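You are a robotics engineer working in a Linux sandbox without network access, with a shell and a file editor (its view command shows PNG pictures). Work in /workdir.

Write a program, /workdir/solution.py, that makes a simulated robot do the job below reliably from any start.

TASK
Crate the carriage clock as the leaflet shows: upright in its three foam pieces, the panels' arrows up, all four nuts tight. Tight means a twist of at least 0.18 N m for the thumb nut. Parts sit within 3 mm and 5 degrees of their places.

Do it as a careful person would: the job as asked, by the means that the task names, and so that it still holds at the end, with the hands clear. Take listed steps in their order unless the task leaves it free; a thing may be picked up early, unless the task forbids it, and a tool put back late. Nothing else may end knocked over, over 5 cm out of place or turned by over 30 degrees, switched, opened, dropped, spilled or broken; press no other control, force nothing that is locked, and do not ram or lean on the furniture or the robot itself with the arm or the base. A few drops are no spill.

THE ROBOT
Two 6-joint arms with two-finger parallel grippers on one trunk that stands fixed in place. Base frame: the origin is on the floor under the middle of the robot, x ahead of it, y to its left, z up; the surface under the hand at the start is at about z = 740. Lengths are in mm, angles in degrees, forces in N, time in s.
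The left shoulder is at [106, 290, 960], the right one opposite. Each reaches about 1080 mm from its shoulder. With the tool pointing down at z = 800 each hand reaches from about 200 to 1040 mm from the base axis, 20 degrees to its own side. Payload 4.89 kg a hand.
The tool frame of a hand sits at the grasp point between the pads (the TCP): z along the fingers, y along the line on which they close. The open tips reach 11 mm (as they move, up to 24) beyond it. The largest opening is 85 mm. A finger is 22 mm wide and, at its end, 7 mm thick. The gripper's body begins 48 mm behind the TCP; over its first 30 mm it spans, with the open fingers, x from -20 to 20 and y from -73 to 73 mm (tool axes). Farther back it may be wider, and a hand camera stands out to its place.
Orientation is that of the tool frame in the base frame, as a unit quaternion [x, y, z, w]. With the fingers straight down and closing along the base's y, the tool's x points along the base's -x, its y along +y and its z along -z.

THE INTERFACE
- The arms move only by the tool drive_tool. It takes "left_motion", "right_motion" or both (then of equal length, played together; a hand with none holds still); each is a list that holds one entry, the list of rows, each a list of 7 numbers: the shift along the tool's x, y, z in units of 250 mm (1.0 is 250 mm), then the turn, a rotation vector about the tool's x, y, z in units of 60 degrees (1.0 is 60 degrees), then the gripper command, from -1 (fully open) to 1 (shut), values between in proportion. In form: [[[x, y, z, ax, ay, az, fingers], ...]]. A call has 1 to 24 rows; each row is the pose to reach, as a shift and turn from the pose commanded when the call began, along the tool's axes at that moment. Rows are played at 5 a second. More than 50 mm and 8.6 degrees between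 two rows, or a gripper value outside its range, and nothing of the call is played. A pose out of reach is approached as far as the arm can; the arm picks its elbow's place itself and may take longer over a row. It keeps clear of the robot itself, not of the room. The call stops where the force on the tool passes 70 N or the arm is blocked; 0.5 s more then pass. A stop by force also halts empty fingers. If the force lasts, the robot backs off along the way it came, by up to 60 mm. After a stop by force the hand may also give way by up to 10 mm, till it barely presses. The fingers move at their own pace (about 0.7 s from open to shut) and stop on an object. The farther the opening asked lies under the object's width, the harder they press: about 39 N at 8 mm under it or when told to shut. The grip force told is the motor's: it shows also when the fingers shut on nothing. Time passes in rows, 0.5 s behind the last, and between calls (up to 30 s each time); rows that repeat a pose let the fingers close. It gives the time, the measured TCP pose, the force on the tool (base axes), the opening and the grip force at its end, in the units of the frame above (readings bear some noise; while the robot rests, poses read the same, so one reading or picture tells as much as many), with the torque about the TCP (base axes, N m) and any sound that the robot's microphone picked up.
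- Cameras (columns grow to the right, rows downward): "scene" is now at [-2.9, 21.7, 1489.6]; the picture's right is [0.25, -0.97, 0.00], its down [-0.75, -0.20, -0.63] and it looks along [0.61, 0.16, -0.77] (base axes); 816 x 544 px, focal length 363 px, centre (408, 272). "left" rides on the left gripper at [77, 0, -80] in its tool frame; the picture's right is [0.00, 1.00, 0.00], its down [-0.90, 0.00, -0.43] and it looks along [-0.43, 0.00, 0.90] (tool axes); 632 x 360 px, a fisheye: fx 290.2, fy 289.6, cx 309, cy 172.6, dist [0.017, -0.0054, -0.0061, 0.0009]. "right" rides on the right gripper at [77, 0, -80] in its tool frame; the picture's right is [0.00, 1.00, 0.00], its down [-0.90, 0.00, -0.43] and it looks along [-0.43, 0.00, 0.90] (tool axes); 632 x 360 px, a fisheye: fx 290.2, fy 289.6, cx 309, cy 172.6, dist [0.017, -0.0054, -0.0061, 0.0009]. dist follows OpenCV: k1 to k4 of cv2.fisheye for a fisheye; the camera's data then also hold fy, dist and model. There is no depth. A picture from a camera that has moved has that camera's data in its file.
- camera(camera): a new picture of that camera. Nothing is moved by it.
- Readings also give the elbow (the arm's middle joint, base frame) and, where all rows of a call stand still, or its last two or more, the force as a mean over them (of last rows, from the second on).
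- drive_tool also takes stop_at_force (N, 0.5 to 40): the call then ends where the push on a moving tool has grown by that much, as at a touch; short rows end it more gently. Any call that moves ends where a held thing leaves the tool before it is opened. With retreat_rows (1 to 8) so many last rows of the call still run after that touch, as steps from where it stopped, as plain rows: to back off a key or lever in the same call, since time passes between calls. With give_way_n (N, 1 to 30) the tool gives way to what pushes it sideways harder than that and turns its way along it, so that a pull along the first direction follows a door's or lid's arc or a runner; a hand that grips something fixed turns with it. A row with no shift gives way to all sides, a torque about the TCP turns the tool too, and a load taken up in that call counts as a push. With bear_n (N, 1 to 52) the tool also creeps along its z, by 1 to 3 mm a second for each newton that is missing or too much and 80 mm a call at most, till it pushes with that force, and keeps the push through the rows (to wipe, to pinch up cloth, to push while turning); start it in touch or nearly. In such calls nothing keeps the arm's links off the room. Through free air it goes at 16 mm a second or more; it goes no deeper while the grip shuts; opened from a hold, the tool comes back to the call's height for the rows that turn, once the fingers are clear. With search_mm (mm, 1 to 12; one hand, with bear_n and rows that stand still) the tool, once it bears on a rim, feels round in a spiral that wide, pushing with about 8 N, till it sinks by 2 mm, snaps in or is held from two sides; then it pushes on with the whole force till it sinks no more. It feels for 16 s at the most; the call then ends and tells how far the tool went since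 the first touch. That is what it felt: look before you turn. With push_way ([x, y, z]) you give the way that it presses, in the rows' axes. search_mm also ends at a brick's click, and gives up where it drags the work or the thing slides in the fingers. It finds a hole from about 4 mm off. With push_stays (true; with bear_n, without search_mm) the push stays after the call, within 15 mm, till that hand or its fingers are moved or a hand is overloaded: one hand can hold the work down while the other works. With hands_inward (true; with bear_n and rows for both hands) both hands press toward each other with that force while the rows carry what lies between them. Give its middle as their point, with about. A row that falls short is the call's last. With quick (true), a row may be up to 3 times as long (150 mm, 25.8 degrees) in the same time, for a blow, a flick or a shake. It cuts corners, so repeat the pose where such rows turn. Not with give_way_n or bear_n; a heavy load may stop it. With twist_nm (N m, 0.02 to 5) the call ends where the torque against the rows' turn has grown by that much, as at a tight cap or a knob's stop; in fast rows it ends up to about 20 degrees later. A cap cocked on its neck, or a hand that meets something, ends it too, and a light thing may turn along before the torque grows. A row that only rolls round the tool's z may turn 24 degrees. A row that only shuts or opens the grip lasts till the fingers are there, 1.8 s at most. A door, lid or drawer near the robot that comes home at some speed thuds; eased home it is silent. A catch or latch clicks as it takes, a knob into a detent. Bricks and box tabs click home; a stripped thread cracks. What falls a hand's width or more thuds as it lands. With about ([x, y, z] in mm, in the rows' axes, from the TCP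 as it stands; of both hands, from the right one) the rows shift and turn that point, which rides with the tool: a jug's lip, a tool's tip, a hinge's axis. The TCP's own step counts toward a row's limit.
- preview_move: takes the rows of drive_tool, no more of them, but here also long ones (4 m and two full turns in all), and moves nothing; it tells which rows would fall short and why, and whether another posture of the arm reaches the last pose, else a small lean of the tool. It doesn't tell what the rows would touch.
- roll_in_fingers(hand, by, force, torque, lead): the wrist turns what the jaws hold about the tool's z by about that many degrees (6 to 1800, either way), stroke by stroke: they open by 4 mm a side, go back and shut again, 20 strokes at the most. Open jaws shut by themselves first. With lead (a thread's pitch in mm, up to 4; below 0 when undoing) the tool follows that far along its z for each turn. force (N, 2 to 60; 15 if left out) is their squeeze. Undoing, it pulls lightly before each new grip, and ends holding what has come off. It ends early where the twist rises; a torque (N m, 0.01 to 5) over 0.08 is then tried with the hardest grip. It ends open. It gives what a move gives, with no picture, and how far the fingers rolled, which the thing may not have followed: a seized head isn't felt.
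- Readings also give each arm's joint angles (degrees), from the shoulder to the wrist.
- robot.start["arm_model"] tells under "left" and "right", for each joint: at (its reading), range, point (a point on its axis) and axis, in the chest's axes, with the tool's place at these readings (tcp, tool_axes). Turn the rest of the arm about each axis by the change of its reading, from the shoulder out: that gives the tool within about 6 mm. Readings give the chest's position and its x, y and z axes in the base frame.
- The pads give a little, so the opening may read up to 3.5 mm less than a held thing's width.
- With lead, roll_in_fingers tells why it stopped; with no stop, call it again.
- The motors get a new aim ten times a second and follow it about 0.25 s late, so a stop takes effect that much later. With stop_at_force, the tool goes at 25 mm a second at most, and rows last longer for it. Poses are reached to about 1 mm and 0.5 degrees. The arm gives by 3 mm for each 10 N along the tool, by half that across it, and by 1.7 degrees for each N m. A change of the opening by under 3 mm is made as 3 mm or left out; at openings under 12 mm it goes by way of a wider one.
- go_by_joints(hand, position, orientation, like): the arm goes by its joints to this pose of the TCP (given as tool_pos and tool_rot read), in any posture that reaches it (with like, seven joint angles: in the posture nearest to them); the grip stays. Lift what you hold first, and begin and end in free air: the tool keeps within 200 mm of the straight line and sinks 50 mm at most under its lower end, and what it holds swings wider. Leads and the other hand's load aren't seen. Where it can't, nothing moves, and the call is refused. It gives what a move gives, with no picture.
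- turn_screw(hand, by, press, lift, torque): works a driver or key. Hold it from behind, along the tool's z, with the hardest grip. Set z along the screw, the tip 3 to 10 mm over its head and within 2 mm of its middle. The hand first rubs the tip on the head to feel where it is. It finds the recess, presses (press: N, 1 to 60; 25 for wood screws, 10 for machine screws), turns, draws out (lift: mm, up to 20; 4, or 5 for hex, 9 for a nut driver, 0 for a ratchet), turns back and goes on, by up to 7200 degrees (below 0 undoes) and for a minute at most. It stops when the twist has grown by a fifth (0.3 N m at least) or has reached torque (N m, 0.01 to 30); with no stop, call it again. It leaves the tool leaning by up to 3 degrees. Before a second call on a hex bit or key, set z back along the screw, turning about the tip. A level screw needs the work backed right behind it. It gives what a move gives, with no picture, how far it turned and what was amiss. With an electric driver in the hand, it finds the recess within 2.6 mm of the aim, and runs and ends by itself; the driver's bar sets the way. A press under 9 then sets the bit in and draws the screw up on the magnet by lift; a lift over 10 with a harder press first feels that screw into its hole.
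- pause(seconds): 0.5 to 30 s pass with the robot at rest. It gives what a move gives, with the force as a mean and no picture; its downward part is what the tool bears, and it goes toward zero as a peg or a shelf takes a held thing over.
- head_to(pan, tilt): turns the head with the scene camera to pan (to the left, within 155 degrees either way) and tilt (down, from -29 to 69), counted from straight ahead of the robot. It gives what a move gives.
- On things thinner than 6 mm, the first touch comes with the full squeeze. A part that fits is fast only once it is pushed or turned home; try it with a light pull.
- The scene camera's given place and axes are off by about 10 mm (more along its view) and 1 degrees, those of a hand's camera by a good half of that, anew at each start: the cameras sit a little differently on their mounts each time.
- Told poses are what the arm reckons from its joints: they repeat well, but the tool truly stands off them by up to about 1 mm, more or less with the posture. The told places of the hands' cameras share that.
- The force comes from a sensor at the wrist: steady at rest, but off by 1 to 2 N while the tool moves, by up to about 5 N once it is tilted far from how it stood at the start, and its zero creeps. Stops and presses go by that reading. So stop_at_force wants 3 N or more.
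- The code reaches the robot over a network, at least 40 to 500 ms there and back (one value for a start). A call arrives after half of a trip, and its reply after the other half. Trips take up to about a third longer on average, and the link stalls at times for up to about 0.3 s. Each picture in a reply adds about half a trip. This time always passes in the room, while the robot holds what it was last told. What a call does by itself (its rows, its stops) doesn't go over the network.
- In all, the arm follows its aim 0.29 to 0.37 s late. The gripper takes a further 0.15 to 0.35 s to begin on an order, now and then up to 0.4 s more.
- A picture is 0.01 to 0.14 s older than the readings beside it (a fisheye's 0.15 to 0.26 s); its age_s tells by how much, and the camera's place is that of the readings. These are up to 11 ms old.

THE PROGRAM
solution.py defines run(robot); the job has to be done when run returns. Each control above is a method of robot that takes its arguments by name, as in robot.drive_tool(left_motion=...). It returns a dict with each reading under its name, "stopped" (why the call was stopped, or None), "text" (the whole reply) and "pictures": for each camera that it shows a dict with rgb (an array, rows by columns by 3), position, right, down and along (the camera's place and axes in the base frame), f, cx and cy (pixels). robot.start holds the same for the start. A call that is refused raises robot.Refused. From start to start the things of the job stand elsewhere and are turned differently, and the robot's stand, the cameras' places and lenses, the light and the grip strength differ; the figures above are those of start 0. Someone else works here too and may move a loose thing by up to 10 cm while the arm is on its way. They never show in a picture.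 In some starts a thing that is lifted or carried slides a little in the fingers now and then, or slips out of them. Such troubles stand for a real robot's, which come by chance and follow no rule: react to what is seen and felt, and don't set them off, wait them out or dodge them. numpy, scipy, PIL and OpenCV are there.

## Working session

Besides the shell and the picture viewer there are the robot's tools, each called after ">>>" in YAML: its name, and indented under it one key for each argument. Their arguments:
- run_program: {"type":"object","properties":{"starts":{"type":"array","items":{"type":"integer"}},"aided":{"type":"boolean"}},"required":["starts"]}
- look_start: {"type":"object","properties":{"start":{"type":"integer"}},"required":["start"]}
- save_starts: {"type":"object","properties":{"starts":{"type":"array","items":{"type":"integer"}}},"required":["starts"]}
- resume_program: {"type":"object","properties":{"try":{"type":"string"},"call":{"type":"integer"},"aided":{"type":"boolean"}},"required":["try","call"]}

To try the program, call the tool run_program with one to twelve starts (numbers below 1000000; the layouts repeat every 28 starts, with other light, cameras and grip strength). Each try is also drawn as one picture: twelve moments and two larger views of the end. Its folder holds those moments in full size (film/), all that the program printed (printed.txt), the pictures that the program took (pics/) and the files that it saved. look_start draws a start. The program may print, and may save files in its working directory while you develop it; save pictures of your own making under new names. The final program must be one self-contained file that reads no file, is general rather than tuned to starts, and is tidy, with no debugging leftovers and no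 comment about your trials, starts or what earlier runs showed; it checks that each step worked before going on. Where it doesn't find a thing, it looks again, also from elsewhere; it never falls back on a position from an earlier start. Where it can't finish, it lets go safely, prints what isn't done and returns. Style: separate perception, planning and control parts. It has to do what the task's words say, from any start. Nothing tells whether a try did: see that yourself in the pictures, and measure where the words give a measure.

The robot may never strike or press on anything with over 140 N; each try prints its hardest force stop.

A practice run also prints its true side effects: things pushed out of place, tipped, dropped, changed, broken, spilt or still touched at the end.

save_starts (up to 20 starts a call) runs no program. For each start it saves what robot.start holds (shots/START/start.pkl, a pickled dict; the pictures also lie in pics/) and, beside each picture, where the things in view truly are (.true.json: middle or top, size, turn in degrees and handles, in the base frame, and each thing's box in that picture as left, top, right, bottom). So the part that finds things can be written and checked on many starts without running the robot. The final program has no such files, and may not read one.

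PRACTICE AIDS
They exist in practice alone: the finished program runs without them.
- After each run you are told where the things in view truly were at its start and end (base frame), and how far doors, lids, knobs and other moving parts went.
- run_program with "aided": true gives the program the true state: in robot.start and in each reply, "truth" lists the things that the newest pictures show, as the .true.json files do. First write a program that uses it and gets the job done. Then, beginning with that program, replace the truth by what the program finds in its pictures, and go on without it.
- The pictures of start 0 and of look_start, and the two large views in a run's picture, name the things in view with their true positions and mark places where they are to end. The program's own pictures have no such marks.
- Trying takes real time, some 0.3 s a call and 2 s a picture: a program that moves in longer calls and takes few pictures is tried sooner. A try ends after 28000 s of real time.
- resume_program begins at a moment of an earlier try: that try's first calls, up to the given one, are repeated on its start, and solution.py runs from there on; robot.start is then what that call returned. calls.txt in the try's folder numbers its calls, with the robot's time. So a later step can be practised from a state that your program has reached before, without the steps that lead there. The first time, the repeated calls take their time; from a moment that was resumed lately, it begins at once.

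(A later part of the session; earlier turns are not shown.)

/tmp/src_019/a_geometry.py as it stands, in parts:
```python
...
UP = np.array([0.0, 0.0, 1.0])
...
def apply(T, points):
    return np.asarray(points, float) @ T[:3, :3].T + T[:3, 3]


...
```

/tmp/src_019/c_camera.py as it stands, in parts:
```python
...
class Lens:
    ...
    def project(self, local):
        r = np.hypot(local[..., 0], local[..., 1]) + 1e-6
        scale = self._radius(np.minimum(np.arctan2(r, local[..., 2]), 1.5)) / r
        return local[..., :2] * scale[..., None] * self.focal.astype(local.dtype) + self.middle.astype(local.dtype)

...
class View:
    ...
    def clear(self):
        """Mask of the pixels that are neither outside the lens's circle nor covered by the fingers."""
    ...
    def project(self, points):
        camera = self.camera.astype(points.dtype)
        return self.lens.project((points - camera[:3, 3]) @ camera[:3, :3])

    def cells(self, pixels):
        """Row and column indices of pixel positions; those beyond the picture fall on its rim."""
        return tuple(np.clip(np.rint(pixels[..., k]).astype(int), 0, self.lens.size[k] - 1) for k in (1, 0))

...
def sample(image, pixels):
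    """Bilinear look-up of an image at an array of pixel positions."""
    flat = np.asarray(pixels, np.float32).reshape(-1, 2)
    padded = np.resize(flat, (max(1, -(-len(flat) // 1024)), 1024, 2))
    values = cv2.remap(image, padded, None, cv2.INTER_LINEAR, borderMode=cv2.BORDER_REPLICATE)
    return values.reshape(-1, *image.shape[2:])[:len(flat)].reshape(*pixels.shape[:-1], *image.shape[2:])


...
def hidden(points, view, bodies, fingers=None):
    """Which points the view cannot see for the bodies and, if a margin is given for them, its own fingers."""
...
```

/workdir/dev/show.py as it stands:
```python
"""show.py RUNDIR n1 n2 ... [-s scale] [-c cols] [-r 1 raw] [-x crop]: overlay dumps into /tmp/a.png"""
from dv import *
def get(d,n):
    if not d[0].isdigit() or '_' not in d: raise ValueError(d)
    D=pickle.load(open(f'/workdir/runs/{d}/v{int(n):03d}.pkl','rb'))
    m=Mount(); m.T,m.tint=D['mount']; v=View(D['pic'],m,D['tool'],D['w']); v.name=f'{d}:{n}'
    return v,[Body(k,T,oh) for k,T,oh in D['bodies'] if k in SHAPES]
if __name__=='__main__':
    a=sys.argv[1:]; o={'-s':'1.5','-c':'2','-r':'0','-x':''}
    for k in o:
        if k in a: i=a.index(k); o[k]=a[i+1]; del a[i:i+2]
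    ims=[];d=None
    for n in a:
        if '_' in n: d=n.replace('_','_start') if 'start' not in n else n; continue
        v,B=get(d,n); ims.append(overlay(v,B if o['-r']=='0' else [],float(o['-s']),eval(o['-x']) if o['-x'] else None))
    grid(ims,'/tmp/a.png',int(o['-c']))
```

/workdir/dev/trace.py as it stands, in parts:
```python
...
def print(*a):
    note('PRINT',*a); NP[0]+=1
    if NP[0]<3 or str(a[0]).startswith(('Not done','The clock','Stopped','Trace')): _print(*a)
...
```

View /tmp/a.png

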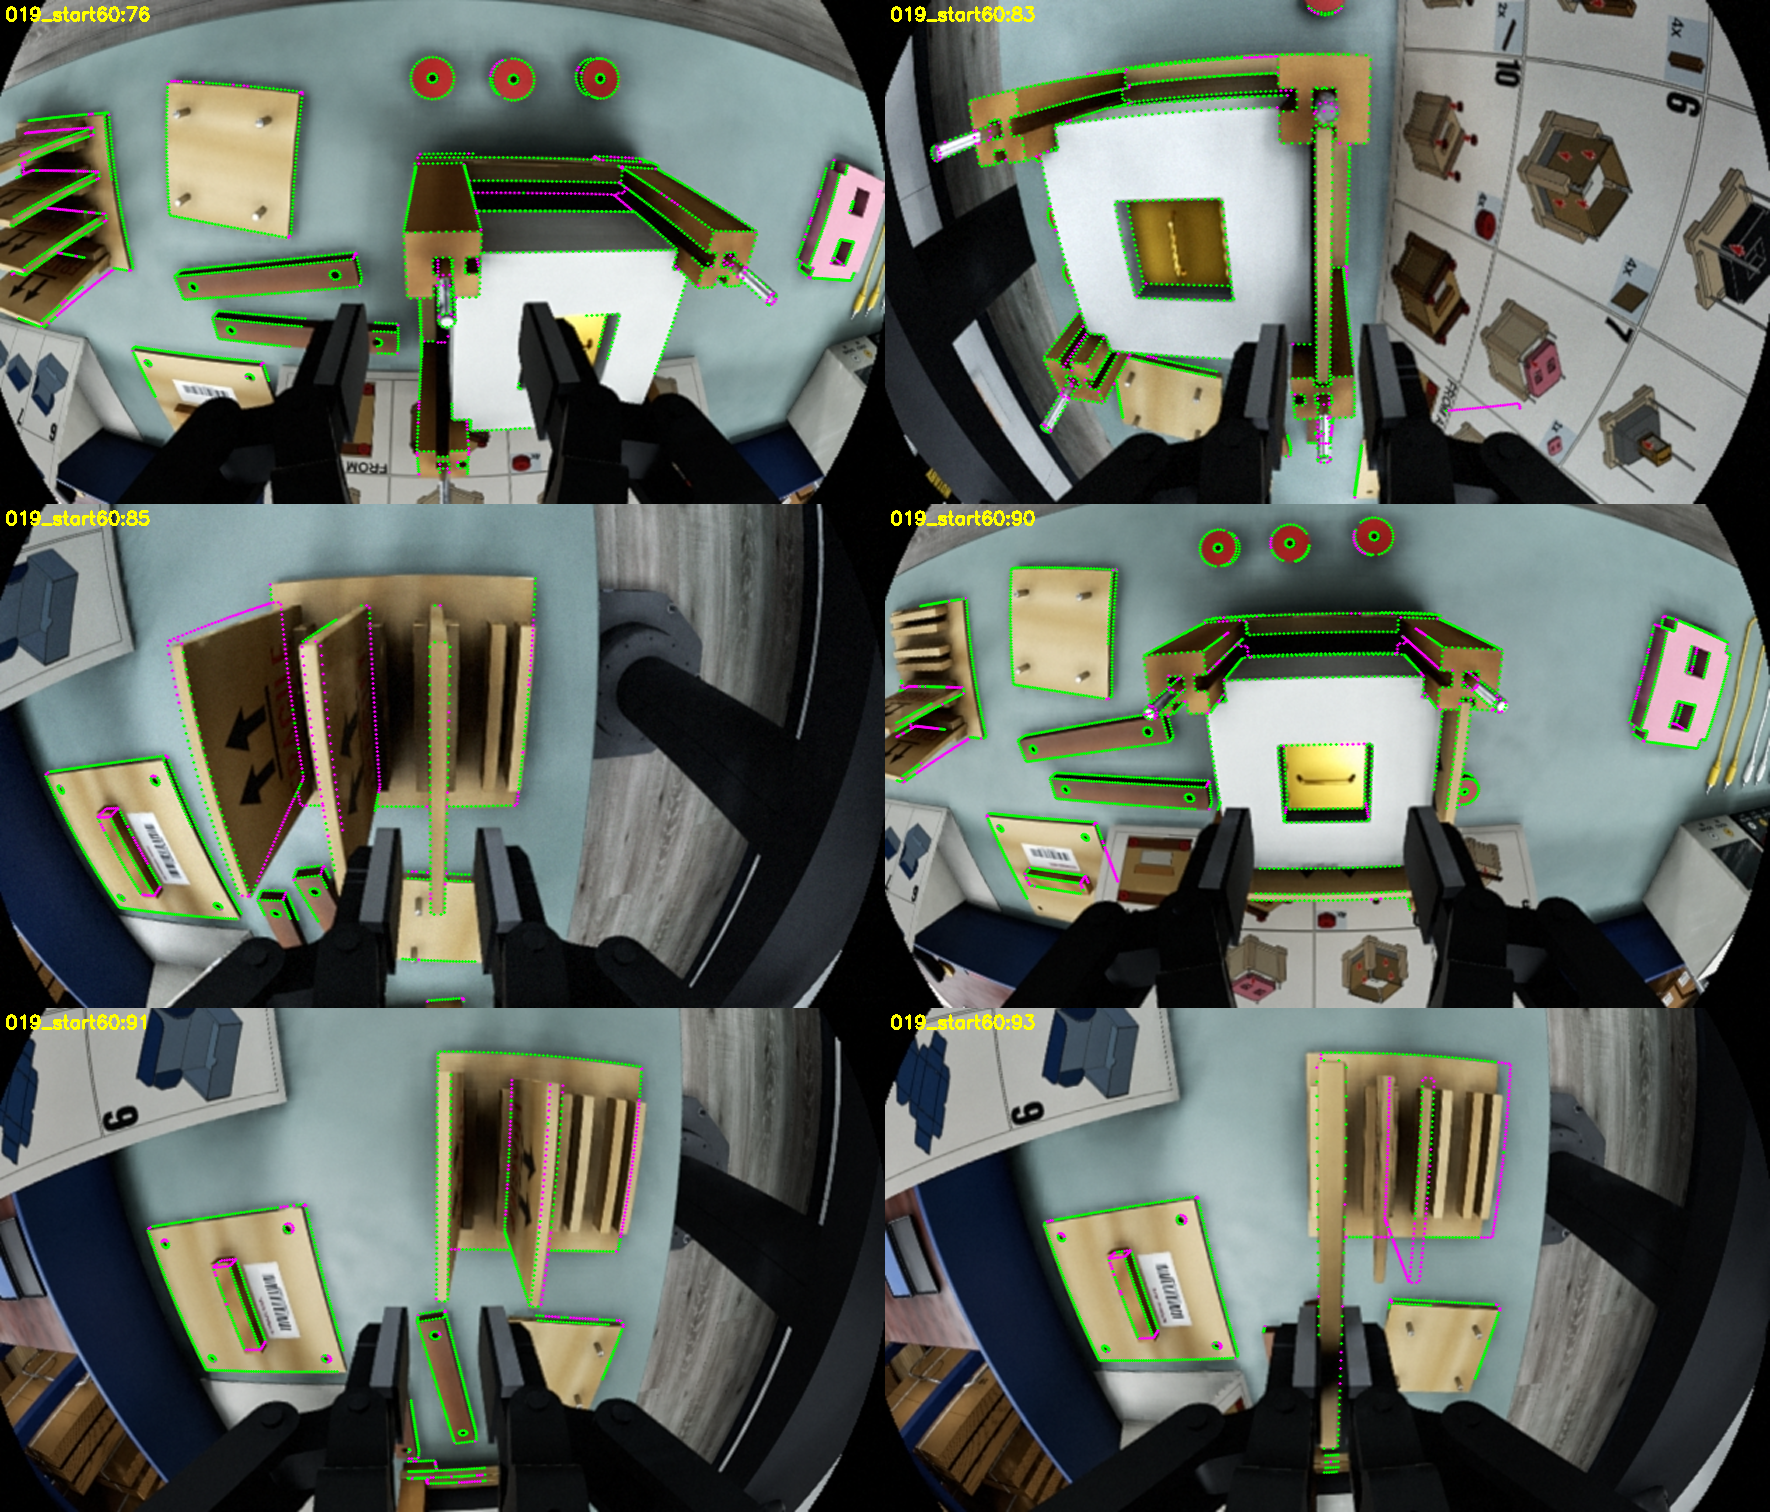

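```bash
cd /workdir; cat > /tmp/t.py <<'EOF'
from show import *
import glob
np.set_printoptions(precision=2,suppress=True)
rows=[]
for d in sorted(glob.glob('/workdir/runs/019_start*')):
    name=d.split('/')[-1]
    for line in open(d+'/log.txt'):
        if line.startswith('  view'): last=int(line.split()[1])
        if line.startswith(('  track nut')):
            v,B=get(name,last)
            for b in B:
                if b.kind=='nut' and not b.on_hand and b.T[2,2]>.9:
                    p=apply(b.T,[(8*math.cos(a),8*math.sin(a),16) for a in range(12)]); px=v.project(p)
                    if v.clear[v.cells(px)].all() and not hidden(p+UP,v,[o for o in B if o is not b]).any():
                        rows.append(np.median(sample(v.tints,px),0)-v.mount.tint)
rows=np.array(rows); print(len(rows)); print(rows[np.argsort(rows[:,0])[:25]]); print(np.percentile(rows,[1,5,25,50,75,99],axis=0))
EOF
dev/py /tmp/t.py
```

```text
180
[[ 0.41  0.02  5.36]
 [ 0.56  0.02  5.22]
 [ 0.59  0.02  5.14]
 [ 0.61  0.02  5.04]
 [ 0.61  0.03  5.04]
 [ 0.64  0.02  5.  ]
 [ 0.65  0.02  5.13]
 [ 0.66  0.02  5.04]
 [ 0.66  0.01  5.09]
 [ 0.7  -0.    5.07]
 [ 0.71 -0.    4.87]
 [ 0.71  0.01  5.02]
 [ 0.71  0.01  4.87]
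 [ 0.71  0.02  5.09]
 [ 0.71 -0.01  5.1 ]
 [ 0.72  0.01  5.04]
 [ 0.72  0.01  4.94]
 [ 0.73  0.    5.05]
 [ 0.73 -0.01  4.93]
 [ 0.73  0.01  4.93]
 [ 0.74  0.01  4.93]
 [ 0.75  0.    4.9 ]
 [ 0.75 -0.    4.94]
 [ 0.75 -0.02  4.9 ]
 [ 0.75  0.03  4.95]]
[[ 0.58 -0.2   3.59]
 [ 0.7  -0.16  3.85]
 [ 0.81 -0.06  4.33]
 [ 0.99 -0.02  4.69]
 [ 1.29  0.    4.89]
 [ 1.81  0.02  5.15]]
```

```bash
cd /workdir && ls && wc -l src/*.py && cat src/j_job.py
```

```text
dev
pics
runs
shots
solution.py
src
start0
   157 src/a_geometry.py
   235 src/b_shapes.py
   382 src/c_camera.py
   343 src/d_finding.py
   221 src/e_scene.py
    92 src/f_reach.py
   132 src/g_grasps.py
   315 src/h_planner.py
   152 src/i_control.py
   431 src/j_job.py
  2460 total
from i_control import *


# ======================================================================
# Control: the job
# ======================================================================

PARKED = {"left": tool_pose((400, 700, 1080)), "right": tool_pose((400, -700, 1080))}
SURVEY_ROWS = ((400, 5), (510, 20), (640, 15), (780, 0))     # x and lean of the tool
SURVEY_Z, SURVEY_APART = 1060.0, 560.0
THREAD_PITCH, NUT_TORQUE = 1.0, 0.3
MOST_TWIST = 3.3        # of a post on its rod
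GROOVE_PECKS = (0, 1.1, -1.1, 0, 2.2, -2.2, 3.3, -3.3)       # across a groove, which has 1 mm to spare each way


class Setback(Exception):
    """A step that did not work; with a place, things there have to be looked for anew."""

    def __init__(self, reason, place=None):
        super().__init__(reason)
        self.place = place


class Unfinished(Exception):
    """A step that did not work in several attempts."""


class Job:
    """Packs the crate, one hand at a time."""

    def __init__(self, robot):
        self.link = Link(robot)
        self.arms = {side: Arm(self.link, side) for side in PARKED}
        self.scene = Scene()
        self.planner = Planner(self.scene, {side: arm.chain for side, arm in self.arms.items()})
        self.to_do = leaflet()
        self.arm = None         # the one at work
        self.surveys = 0

    def run(self):
        self.scene.begin(self.survey())
        self.search_bench("base")
        self.search_bench("post", rounds=1)
        while self.to_do:
            if self.to_do[0].kind == "top":
                self.square_posts()
            self.pack(self.to_do[0])
            self.to_do.pop(0)

    def finish(self):
        """Let go of what is held, and take the hands clear."""
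        if self.arm and self.arm.load:
            self.put_back()
        with contextlib.suppress(Setback):
            self.park()

    # ---------------------------------------------------------------- moving about

    def park(self):
        if self.arm:
            self.travel(PARKED[self.arm.side])
            self.arm = None

    def work_with(self, side):
        """Bring one arm to work with the other out of its way, and let it see for itself where the crate is."""
        if self.arm is not self.arms[side]:
            self.park()
            self.arm = self.arms[side]
            self.travel(self.planner.within_reach(side, tool_pose(self.scene.base.T[:3, 3] + (-40, 0, 230))))
            self.see_crate()

    def travel(self, goal):
        """Go over everything to a tool pose; the way down to it stops at a touch."""
        arm = self.arm
        for _ in range(3):
            points = [arm.tool] + self.planner.route(arm.side, arm.tool, goal, arm.load)
            down = points[-2][2, 3] > goal[2, 3] + 1 and np.linalg.norm((goal - points[-2])[:2, 3]) < 3
            stopped = arm.move(*points[1:len(points) - down]) or down and arm.touch((goal, 40), force=5)
            if not stopped:
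                return
            if stopped == FELL_SHORT:
                arm.rise(70)
                arm.unwind()
            elif LOAD_LEFT not in stopped:
                arm.rise(30)
                break
            if arm.load:
                self.see_load()
        raise Setback("the way was blocked", arm.tool[:3, 3])

    # ---------------------------------------------------------------- looking

    def survey(self):
        """Both hands take pictures all over the bench, each time from other places."""
        self.park()
        shift, heading = ((0, 0), (-100, 50), (50, -50))[self.surveys % 3]
        self.surveys += 1
        views = {arm: [] for arm in self.arms.values()}
        for column, y in enumerate((600, 390, 180)):
            for x, lean in SURVEY_ROWS[::-1 if column % 2 else 1]:
                paths = {}
                for arm, offset, sign in zip(views, (0, -SURVEY_APART), (1, -1)):
                    tool = tool_pose((x, y + offset + shift, SURVEY_Z), sign * heading, (0, lean, 0))
                    paths[arm] = arm.legs([self.planner.within_reach(arm.side, tool)])[0]
                self.link.drive(paths)
                for arm in views:
                    views[arm].append(arm.look())
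        self.link.drive({arm: arm.legs([PARKED[arm.side]])[0] for arm in views})
        return list(views.values())

    def search_bench(self, kind, rounds=3):
        """Survey the bench anew while things of a kind are missing."""
        for _ in range(rounds):
            if self.scene.lacking(kind):
                self.scene.search(sum(self.survey(), []), kind if kind != "base" else None)
        if not self.scene.base:
            raise Unfinished("the crate's base was not found")

    def look_around(self, place):
        """Pictures of a place from several sides."""
        views = []
        for heading, back, z in ((0, -50, 1010), (-80, 50, 1000), (-40, 90, 1020), (0, 40, 970), (40, 90, 1020), (80, 50, 1000)):
            tool = at_height(tool_pose(place, heading) @ pose((back, 0, 0)), z + 70 * bool(self.arm.load))
            self.travel(self.planner.within_reach(self.arm.side, at_most(tool, self.planner.front)))
            views.append(self.arm.look())
        return views

    def see_crate(self, view=None):
        """Find out where the crate stands; tells whether one view was enough."""
        if self.scene.track_crate([view or self.arm.look()], self.arm.load):
            return True
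        views = self.look_around(self.scene.base.T[:3, 3])
        if not self.scene.track_crate(views, self.arm.load) and not self.scene.find_crate(views):
            raise Setback("the crate is not where it was")
        return False

    def see_load(self):
        """Find out how the held part lies in the fingers."""
        arm, hold = self.arm, HOLDS[self.arm.load.kind]
        view = arm.look()
        worth = self.scene.track_load(arm.load, view, hold.soft)
        if not (worth > GONE if hold.soft else abs(arm.opening - hold.width) < 4):
            kind, arm.load = arm.load.kind, None
            arm.set_opening(hold.openings[0])
            raise Setback(f"the {kind} left the fingers", arm.tool[:3, 3])
        return view

    # ---------------------------------------------------------------- handling

    def fetch(self, plan):
        """Go to a part, look at it closely, take it and lift it."""
        self.work_with(plan.side)
        self.approach(plan)
        self.take(plan)
        self.lift(plan)

    def approach(self, plan):
        arm, part, views = self.arm, plan.part, []
        arm.ask_opening(plan.opening_in)
        self.travel(backed(plan.pick, HOVERS[0]))
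        for hover in HOVERS:
            planned = plan.pick
            if views and arm.touch((backed(planned, hover), 40)):
                self.draw_back(plan, f"something lies over the {part.kind}")
            views.append(arm.look())
            if self.scene.track(part, views) < SEEN or self.scene.rules_out(part, views[-1]):
                self.draw_back(plan, f"the {part.kind} is not where it was")
            if max(gap(planned, plan.pick)) > 6:
                arm.move(backed(arm.tool, HOVERS[0] + 5 - hover), step=15)
                raise Setback(f"the {part.kind} lies otherwise than planned")

    def take(self, plan):
        arm, part, hold = self.arm, plan.part, HOLDS[plan.part.kind]
        arm.touch((backed(plan.pick, 30), 6), (backed(plan.pick, 12), 20), (plan.pick, 3))
        short = twist_between(plan.pick, arm.tool)
        note("  short", short)  # dev
        if np.linalg.norm(short[:3]) > 4:
            self.draw_back(plan, f"the fingers did not get to the {part.kind}")
        arm.set_opening(hold.width if hold.soft else 0)
        if abs(arm.opening - hold.width) > 4:
            arm.set_opening(plan.opening_in)
            self.draw_back(plan, f"the fingers did not close on the {part.kind}")
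        in_hand = inv(plan.grasp.T @ twist_pose(short * (1, 0, 1, 0, 1, 0)))
        arm.load = Body(part.kind, in_hand, True, HELD_SHAPES.get(part.kind))
        self.taken_from = arm.tool @ in_hand

    def lift(self, plan):
        """Lift what was taken over everything, unless something else hangs on it."""
        arm, part, start = self.arm, plan.part, self.arm.tool
        over = self.planner.lifted(arm.side, start, arm.load, Skyline(self.scene.without(part)))
        stopped = arm.touch((shifted(start, UP * 40) if over is None else over, 30), force=HOLDS[part.kind].lift)
        if stopped and stopped != FELL_SHORT and LOAD_LEFT not in stopped:
            arm.touch((start, 4), force=8)
            arm.set_opening(plan.opening_in)
            arm.load = None
            self.draw_back(plan, f"the {part.kind} is caught")
        self.scene.bodies.remove(part)
        self.see_load()

    def draw_back(self, plan, reason):
        """Take the open hand away from a part, which is then looked for anew and taken otherwise."""
        self.planner.failed_picks.append(plan.pick)
        behind = -(inv(plan.pick) @ self.arm.tool)[2, 3]
        self.arm.move(backed(self.arm.tool, np.clip(HOVERS[0] - behind, 5, 70)), step=15)
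        raise Setback(reason, plan.part.centre)

    def let_go(self, opening):
        """Open the hand and lift it off; gives the part as a body of the scene."""
        arm = self.arm
        part = Body(arm.load.kind, arm.tool @ arm.load.T)
        arm.set_opening(opening)
        arm.load = None
        self.scene.bodies.append(part)
        arm.move(shifted(arm.tool, UP * 25), shifted(arm.tool, UP * 60), step=15)
        return part

    def stand_on_bench(self, plan):
        arm = self.arm
        self.travel(shifted(plan.goal @ inv(arm.load.T), UP * 25))
        self.see_load()
        goal = plan.goal @ inv(arm.load.T)
        arm.touch((shifted(goal, UP * 10), 5), (shifted(goal, -UP * 6), 1.5), force=3)
        note("  stands", (arm.tool - goal)[:3, 3])  # dev
        part = self.let_go(plan.opening_out)
        part.T = set_down(part.kind, plan.goal[None])[0][0]

    def put_back(self):
        """Return the held part to where it was taken."""
        arm = self.arm
        goal = self.taken_from @ inv(arm.load.T)
        arm.move(*self.planner.route(arm.side, arm.tool, shifted(goal, UP * 60), arm.load))
        arm.touch((shifted(goal, UP * 12), 20), (shifted(goal, -UP * 3), 1.5))
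        self.let_go(HOLDS[arm.load.kind].openings[-1])

    # ---------------------------------------------------------------- putting in

    def aim(self, plan, in_slot=pose()):
        """The tool's pose when the held part is in its slot, or at a pose in the slot's frame."""
        slot = plan.slot
        return self.scene.base.T @ shifted(slot.T, (*slot.bias, 0)) @ in_slot @ plan.goal @ inv(self.arm.load.T)

    def line_up(self, plan):
        """Bring the held part from over the rods to just over its slot, by pictures that show both."""
        arm, slot = self.arm, plan.slot
        self.travel(shifted(self.aim(plan), UP * (slot.over_rods + 22)))
        for look in range(4):
            view = self.see_load()
            if slot.kind != "top" and not self.see_crate(view):
                self.travel(shifted(self.aim(plan), UP * (slot.over_rods + 22)))
                continue
            goal = shifted(self.aim(plan), UP * (slot.entry + 11))
            off = np.linalg.norm((goal - arm.tool)[:2, 3]) + gap(goal, arm.tool)[1]
            note("  off", off, (goal - arm.tool)[:3, 3])  # dev
            if abs(arm.tool[2, 3] - goal[2, 3]) < 5 and (off < 2.5 or look >= 2):
                return
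            if arm.touch((at_height(goal, max(arm.tool[2, 3] - 3, goal[2, 3] + 6)), 4), (goal, 40), force=5):
                arm.rise(20)
                break
        self.see_load()
        raise Setback(f"something is in the {slot.kind}'s way", self.scene.base.T[:3, 3])

    def lower(self, slot, goal):
        """Lower the held part, slowly past each ledge; tells how far over the goal it stopped."""
        arm, end = self.arm, slot.release or -2.5
        levels = [level for ledge in slot.ledges for level in ((ledge + 4, 40), (ledge - 3, 1.5))] + [(6, 40)]
        height = arm.tool[2, 3] - goal[2, 3]
        stretches = [(z, step) for z, step in levels if end < z < height] + [(end, 40 if slot.release else 1.5)]
        arm.touch(*[(shifted(goal, UP * z), step) for z, step in stretches], force=slot.push)
        note("  height", arm.tool[2, 3] - goal[2, 3])  # dev
        return arm.tool[2, 3] - goal[2, 3]

    def slide_in(self, plan, goal):
        """Lower the held part to its seat, pecking round for the way where it sticks; tells whether it got there."""
        arm, slot, stuck_at = self.arm, plan.slot, math.inf
        for _ in range(10):
            height = self.lower(slot, goal)
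            if height < slot.release + 3:
                return True
            if height > stuck_at - 1.5:
                self.see_load()
                goal = at_height(goal, self.aim(plan)[2, 3])
                height, depth = arm.tool[2, 3] - goal[2, 3], 3 + slot.push / 2
                if height < slot.release + 3:
                    return True
                bottom = max(height - depth, -2.5)
                ways = [shifted(goal, self.scene.base.T[:3, :3] @ aside + UP * bottom) for aside in slot.asides]
                found = arm.peck(ways, slot.push, 1.5, height - bottom - 2.5)
                if found is None:
                    return height < slot.release + 7
                goal, height = at_height(ways[found], goal[2, 3]), math.inf
            stuck_at = height
        return False

    def start_panel(self, plan):
        """Feel one lower corner of a panel into its groove, then the other; gives the tool's pose at the seat."""
        arm, top = self.arm, plan.slot.entry
        end = min((1, -1), key=lambda end: self.planner.awkward(arm.side, self.aim(plan, panel_by_corner(end, 0, 0, top, 6))))

        def by_corner(*where):
            return self.aim(plan, panel_by_corner(end, *where))

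        arm.touch((by_corner(-2, 0, top + 4, 6), 2.5))
        first = arm.peck([by_corner(-2, aside, top - 5, 6) for aside in GROOVE_PECKS], 3.5, 0.7, 2)
        if first is None:
            return None
        aside = GROOVE_PECKS[first]
        arm.touch((by_corner(0.1, aside, top - 5, 4), 1.2), force=7)
        ways = [(0.1 + 0.15 * k, aside, top - 12, 4, across / 2) for k, across in enumerate(GROOVE_PECKS)]
        second = arm.peck([by_corner(*way) for way in ways], 3.5, 0.7, 2)
        if second is None:
            return None
        outward, swing = ways[second][0] / 2, ways[second][4]
        arm.touch((by_corner(outward, aside, top - 12, 0, swing), 1.5), force=plan.slot.push)
        return by_corner(outward, aside, 0, 0, swing)

    def start_nut(self, slot, goal):
        """Set a nut on its rod, feeling round for it where it bears; tells whether it got on."""
        arm = self.arm
        self.lower(slot, goal)
        for width in (2, 3, 4):
            if arm.tool[2, 3] - goal[2, 3] > 10:
                arm.feel_in(width)
        return arm.tool[2, 3] - goal[2, 3] <= 10

    def insert(self, plan):
        """Bring the held part to its seat, or as near to it as it goes if it can't be drawn out again."""
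        arm, slot = self.arm, plan.slot
        for _ in range(2):
            self.line_up(plan)
            goal = self.start_panel(plan) if slot.kind == "panel" else self.aim(plan)
            if goal is not None and (self.start_nut(slot, goal) if slot.kind == "nut" else self.slide_in(plan, goal)):
                return
            over = at_height(arm.tool, self.aim(plan)[2, 3] + slot.over_rods + 22)
            if all(arm.touch((over, 20), force=slot.push + 3) for _ in range(4)):
                return
        raise Setback(f"the {slot.kind} did not go in", self.scene.base.T[:3, 3])

    def run_down(self):
        """Turn a nut that sits on its rod until it is tight; tells whether it got so."""
        arm = self.arm
        for call in range(5):
            reply = arm.roll(1080, THREAD_PITCH, NUT_TORQUE)
            note("  rolled", reply["text"][:400].replace("\n", " "))  # dev
            if reply["stopped"]:
                return True
            if not call:
                arm.rise(2.5)
        return False

    def check(self, part, slot):
        """Look whether a part that was let go sits in its slot; in doubt, from several sides."""
        if self.scene.seat(part, slot, [self.arm.look()]):
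            return
        views = self.look_around(self.scene.base.T[:3, 3])
        if not self.scene.seat(part, slot, views):
            self.scene.search(views, slot.kind)
            raise Setback(f"the {slot.kind} does not sit right")

    # ---------------------------------------------------------------- the steps

    def choose(self, slot):
        """The next move toward filling a slot; what lies in the crate is taken out first."""
        if not self.scene.loose(slot.kind):
            self.search_bench(slot.kind, rounds=1)
        parts, side = self.scene.loose(slot.kind), self.arm and self.arm.side
        inside = self.planner.in_the_way()
        others, own = [part for part in inside if part not in parts], [part for part in inside if part in parts]
        plan = (others and self.planner.by_way_of_bench(others, side)[1]
                or own and self.planner.next_move(own, slot, side) or self.planner.next_move(parts, slot, side))
        if not plan:
            raise Setback(f"no way was found to take the {slot.kind}", parts[0].centre if parts else None)
        return plan

    def pack(self, slot):
        """Fill one slot, with as many attempts as are sensible."""
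        for _ in range(10):
            try:
                plan = self.choose(slot)
                self.fetch(plan)
                if not plan.slot:
                    self.stand_on_bench(plan)
                    continue
                self.insert(plan)
                fast = slot.kind != "nut" or self.run_down()
                self.check(self.let_go(plan.opening_out), slot)
                if not fast:
                    raise Unfinished("a nut does not get tight")
                return
            except Setback as setback:
                print(f"{slot.kind}: {setback}")
                self.recover(setback, slot.kind)
        raise Unfinished(f"the {slot.kind} could not be put in")

    def square_posts(self):
        """Turn back the posts that the panels have twisted on their rods."""
        for _ in range(5):
            with contextlib.suppress(Setback):
                self.scene.track_crate(self.look_around(self.scene.base.T[:3, 3]))
                post = max(self.scene.packed("post"), key=self.scene.twist)
                note("  twists", np.array([twist_between(p.seat, p.T)[5] for p in self.scene.packed("post")]))  # dev
                plan = self.scene.twist(post) > MOST_TWIST and self.planner.by_the_edge(post, self.arm.side)
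                if not plan:
                    return
                self.work_with(plan.side)
                self.approach(plan)
                self.take(plan)
                post.T, self.arm.load = post.seat, None
                self.arm.move(plan.pick)
                self.arm.set_opening(plan.opening_in)
                self.arm.rise(70)

    def recover(self, setback, kind):
        """Free the hand, and look anew at the place where a step failed."""
        if self.arm and self.arm.load:
            self.put_back()
        if self.arm and setback.place is not None:
            with contextlib.suppress(Setback):
                views = self.look_around(setback.place)
                if np.linalg.norm((setback.place - self.scene.base.centre)[:2]) < 120:
                    self.scene.track_crate(views)
                self.scene.search(views, kind)


def run(robot):
    job = Job(robot)
    try:
        job.run()
    except (Unfinished, robot.Refused) as trouble:
        print(f"Stopped: {trouble}.")
    job.finish()
    print("Not done: " + ", ".join(slot.kind for slot in job.to_do) if job.to_do else "The clock is crated.")
```

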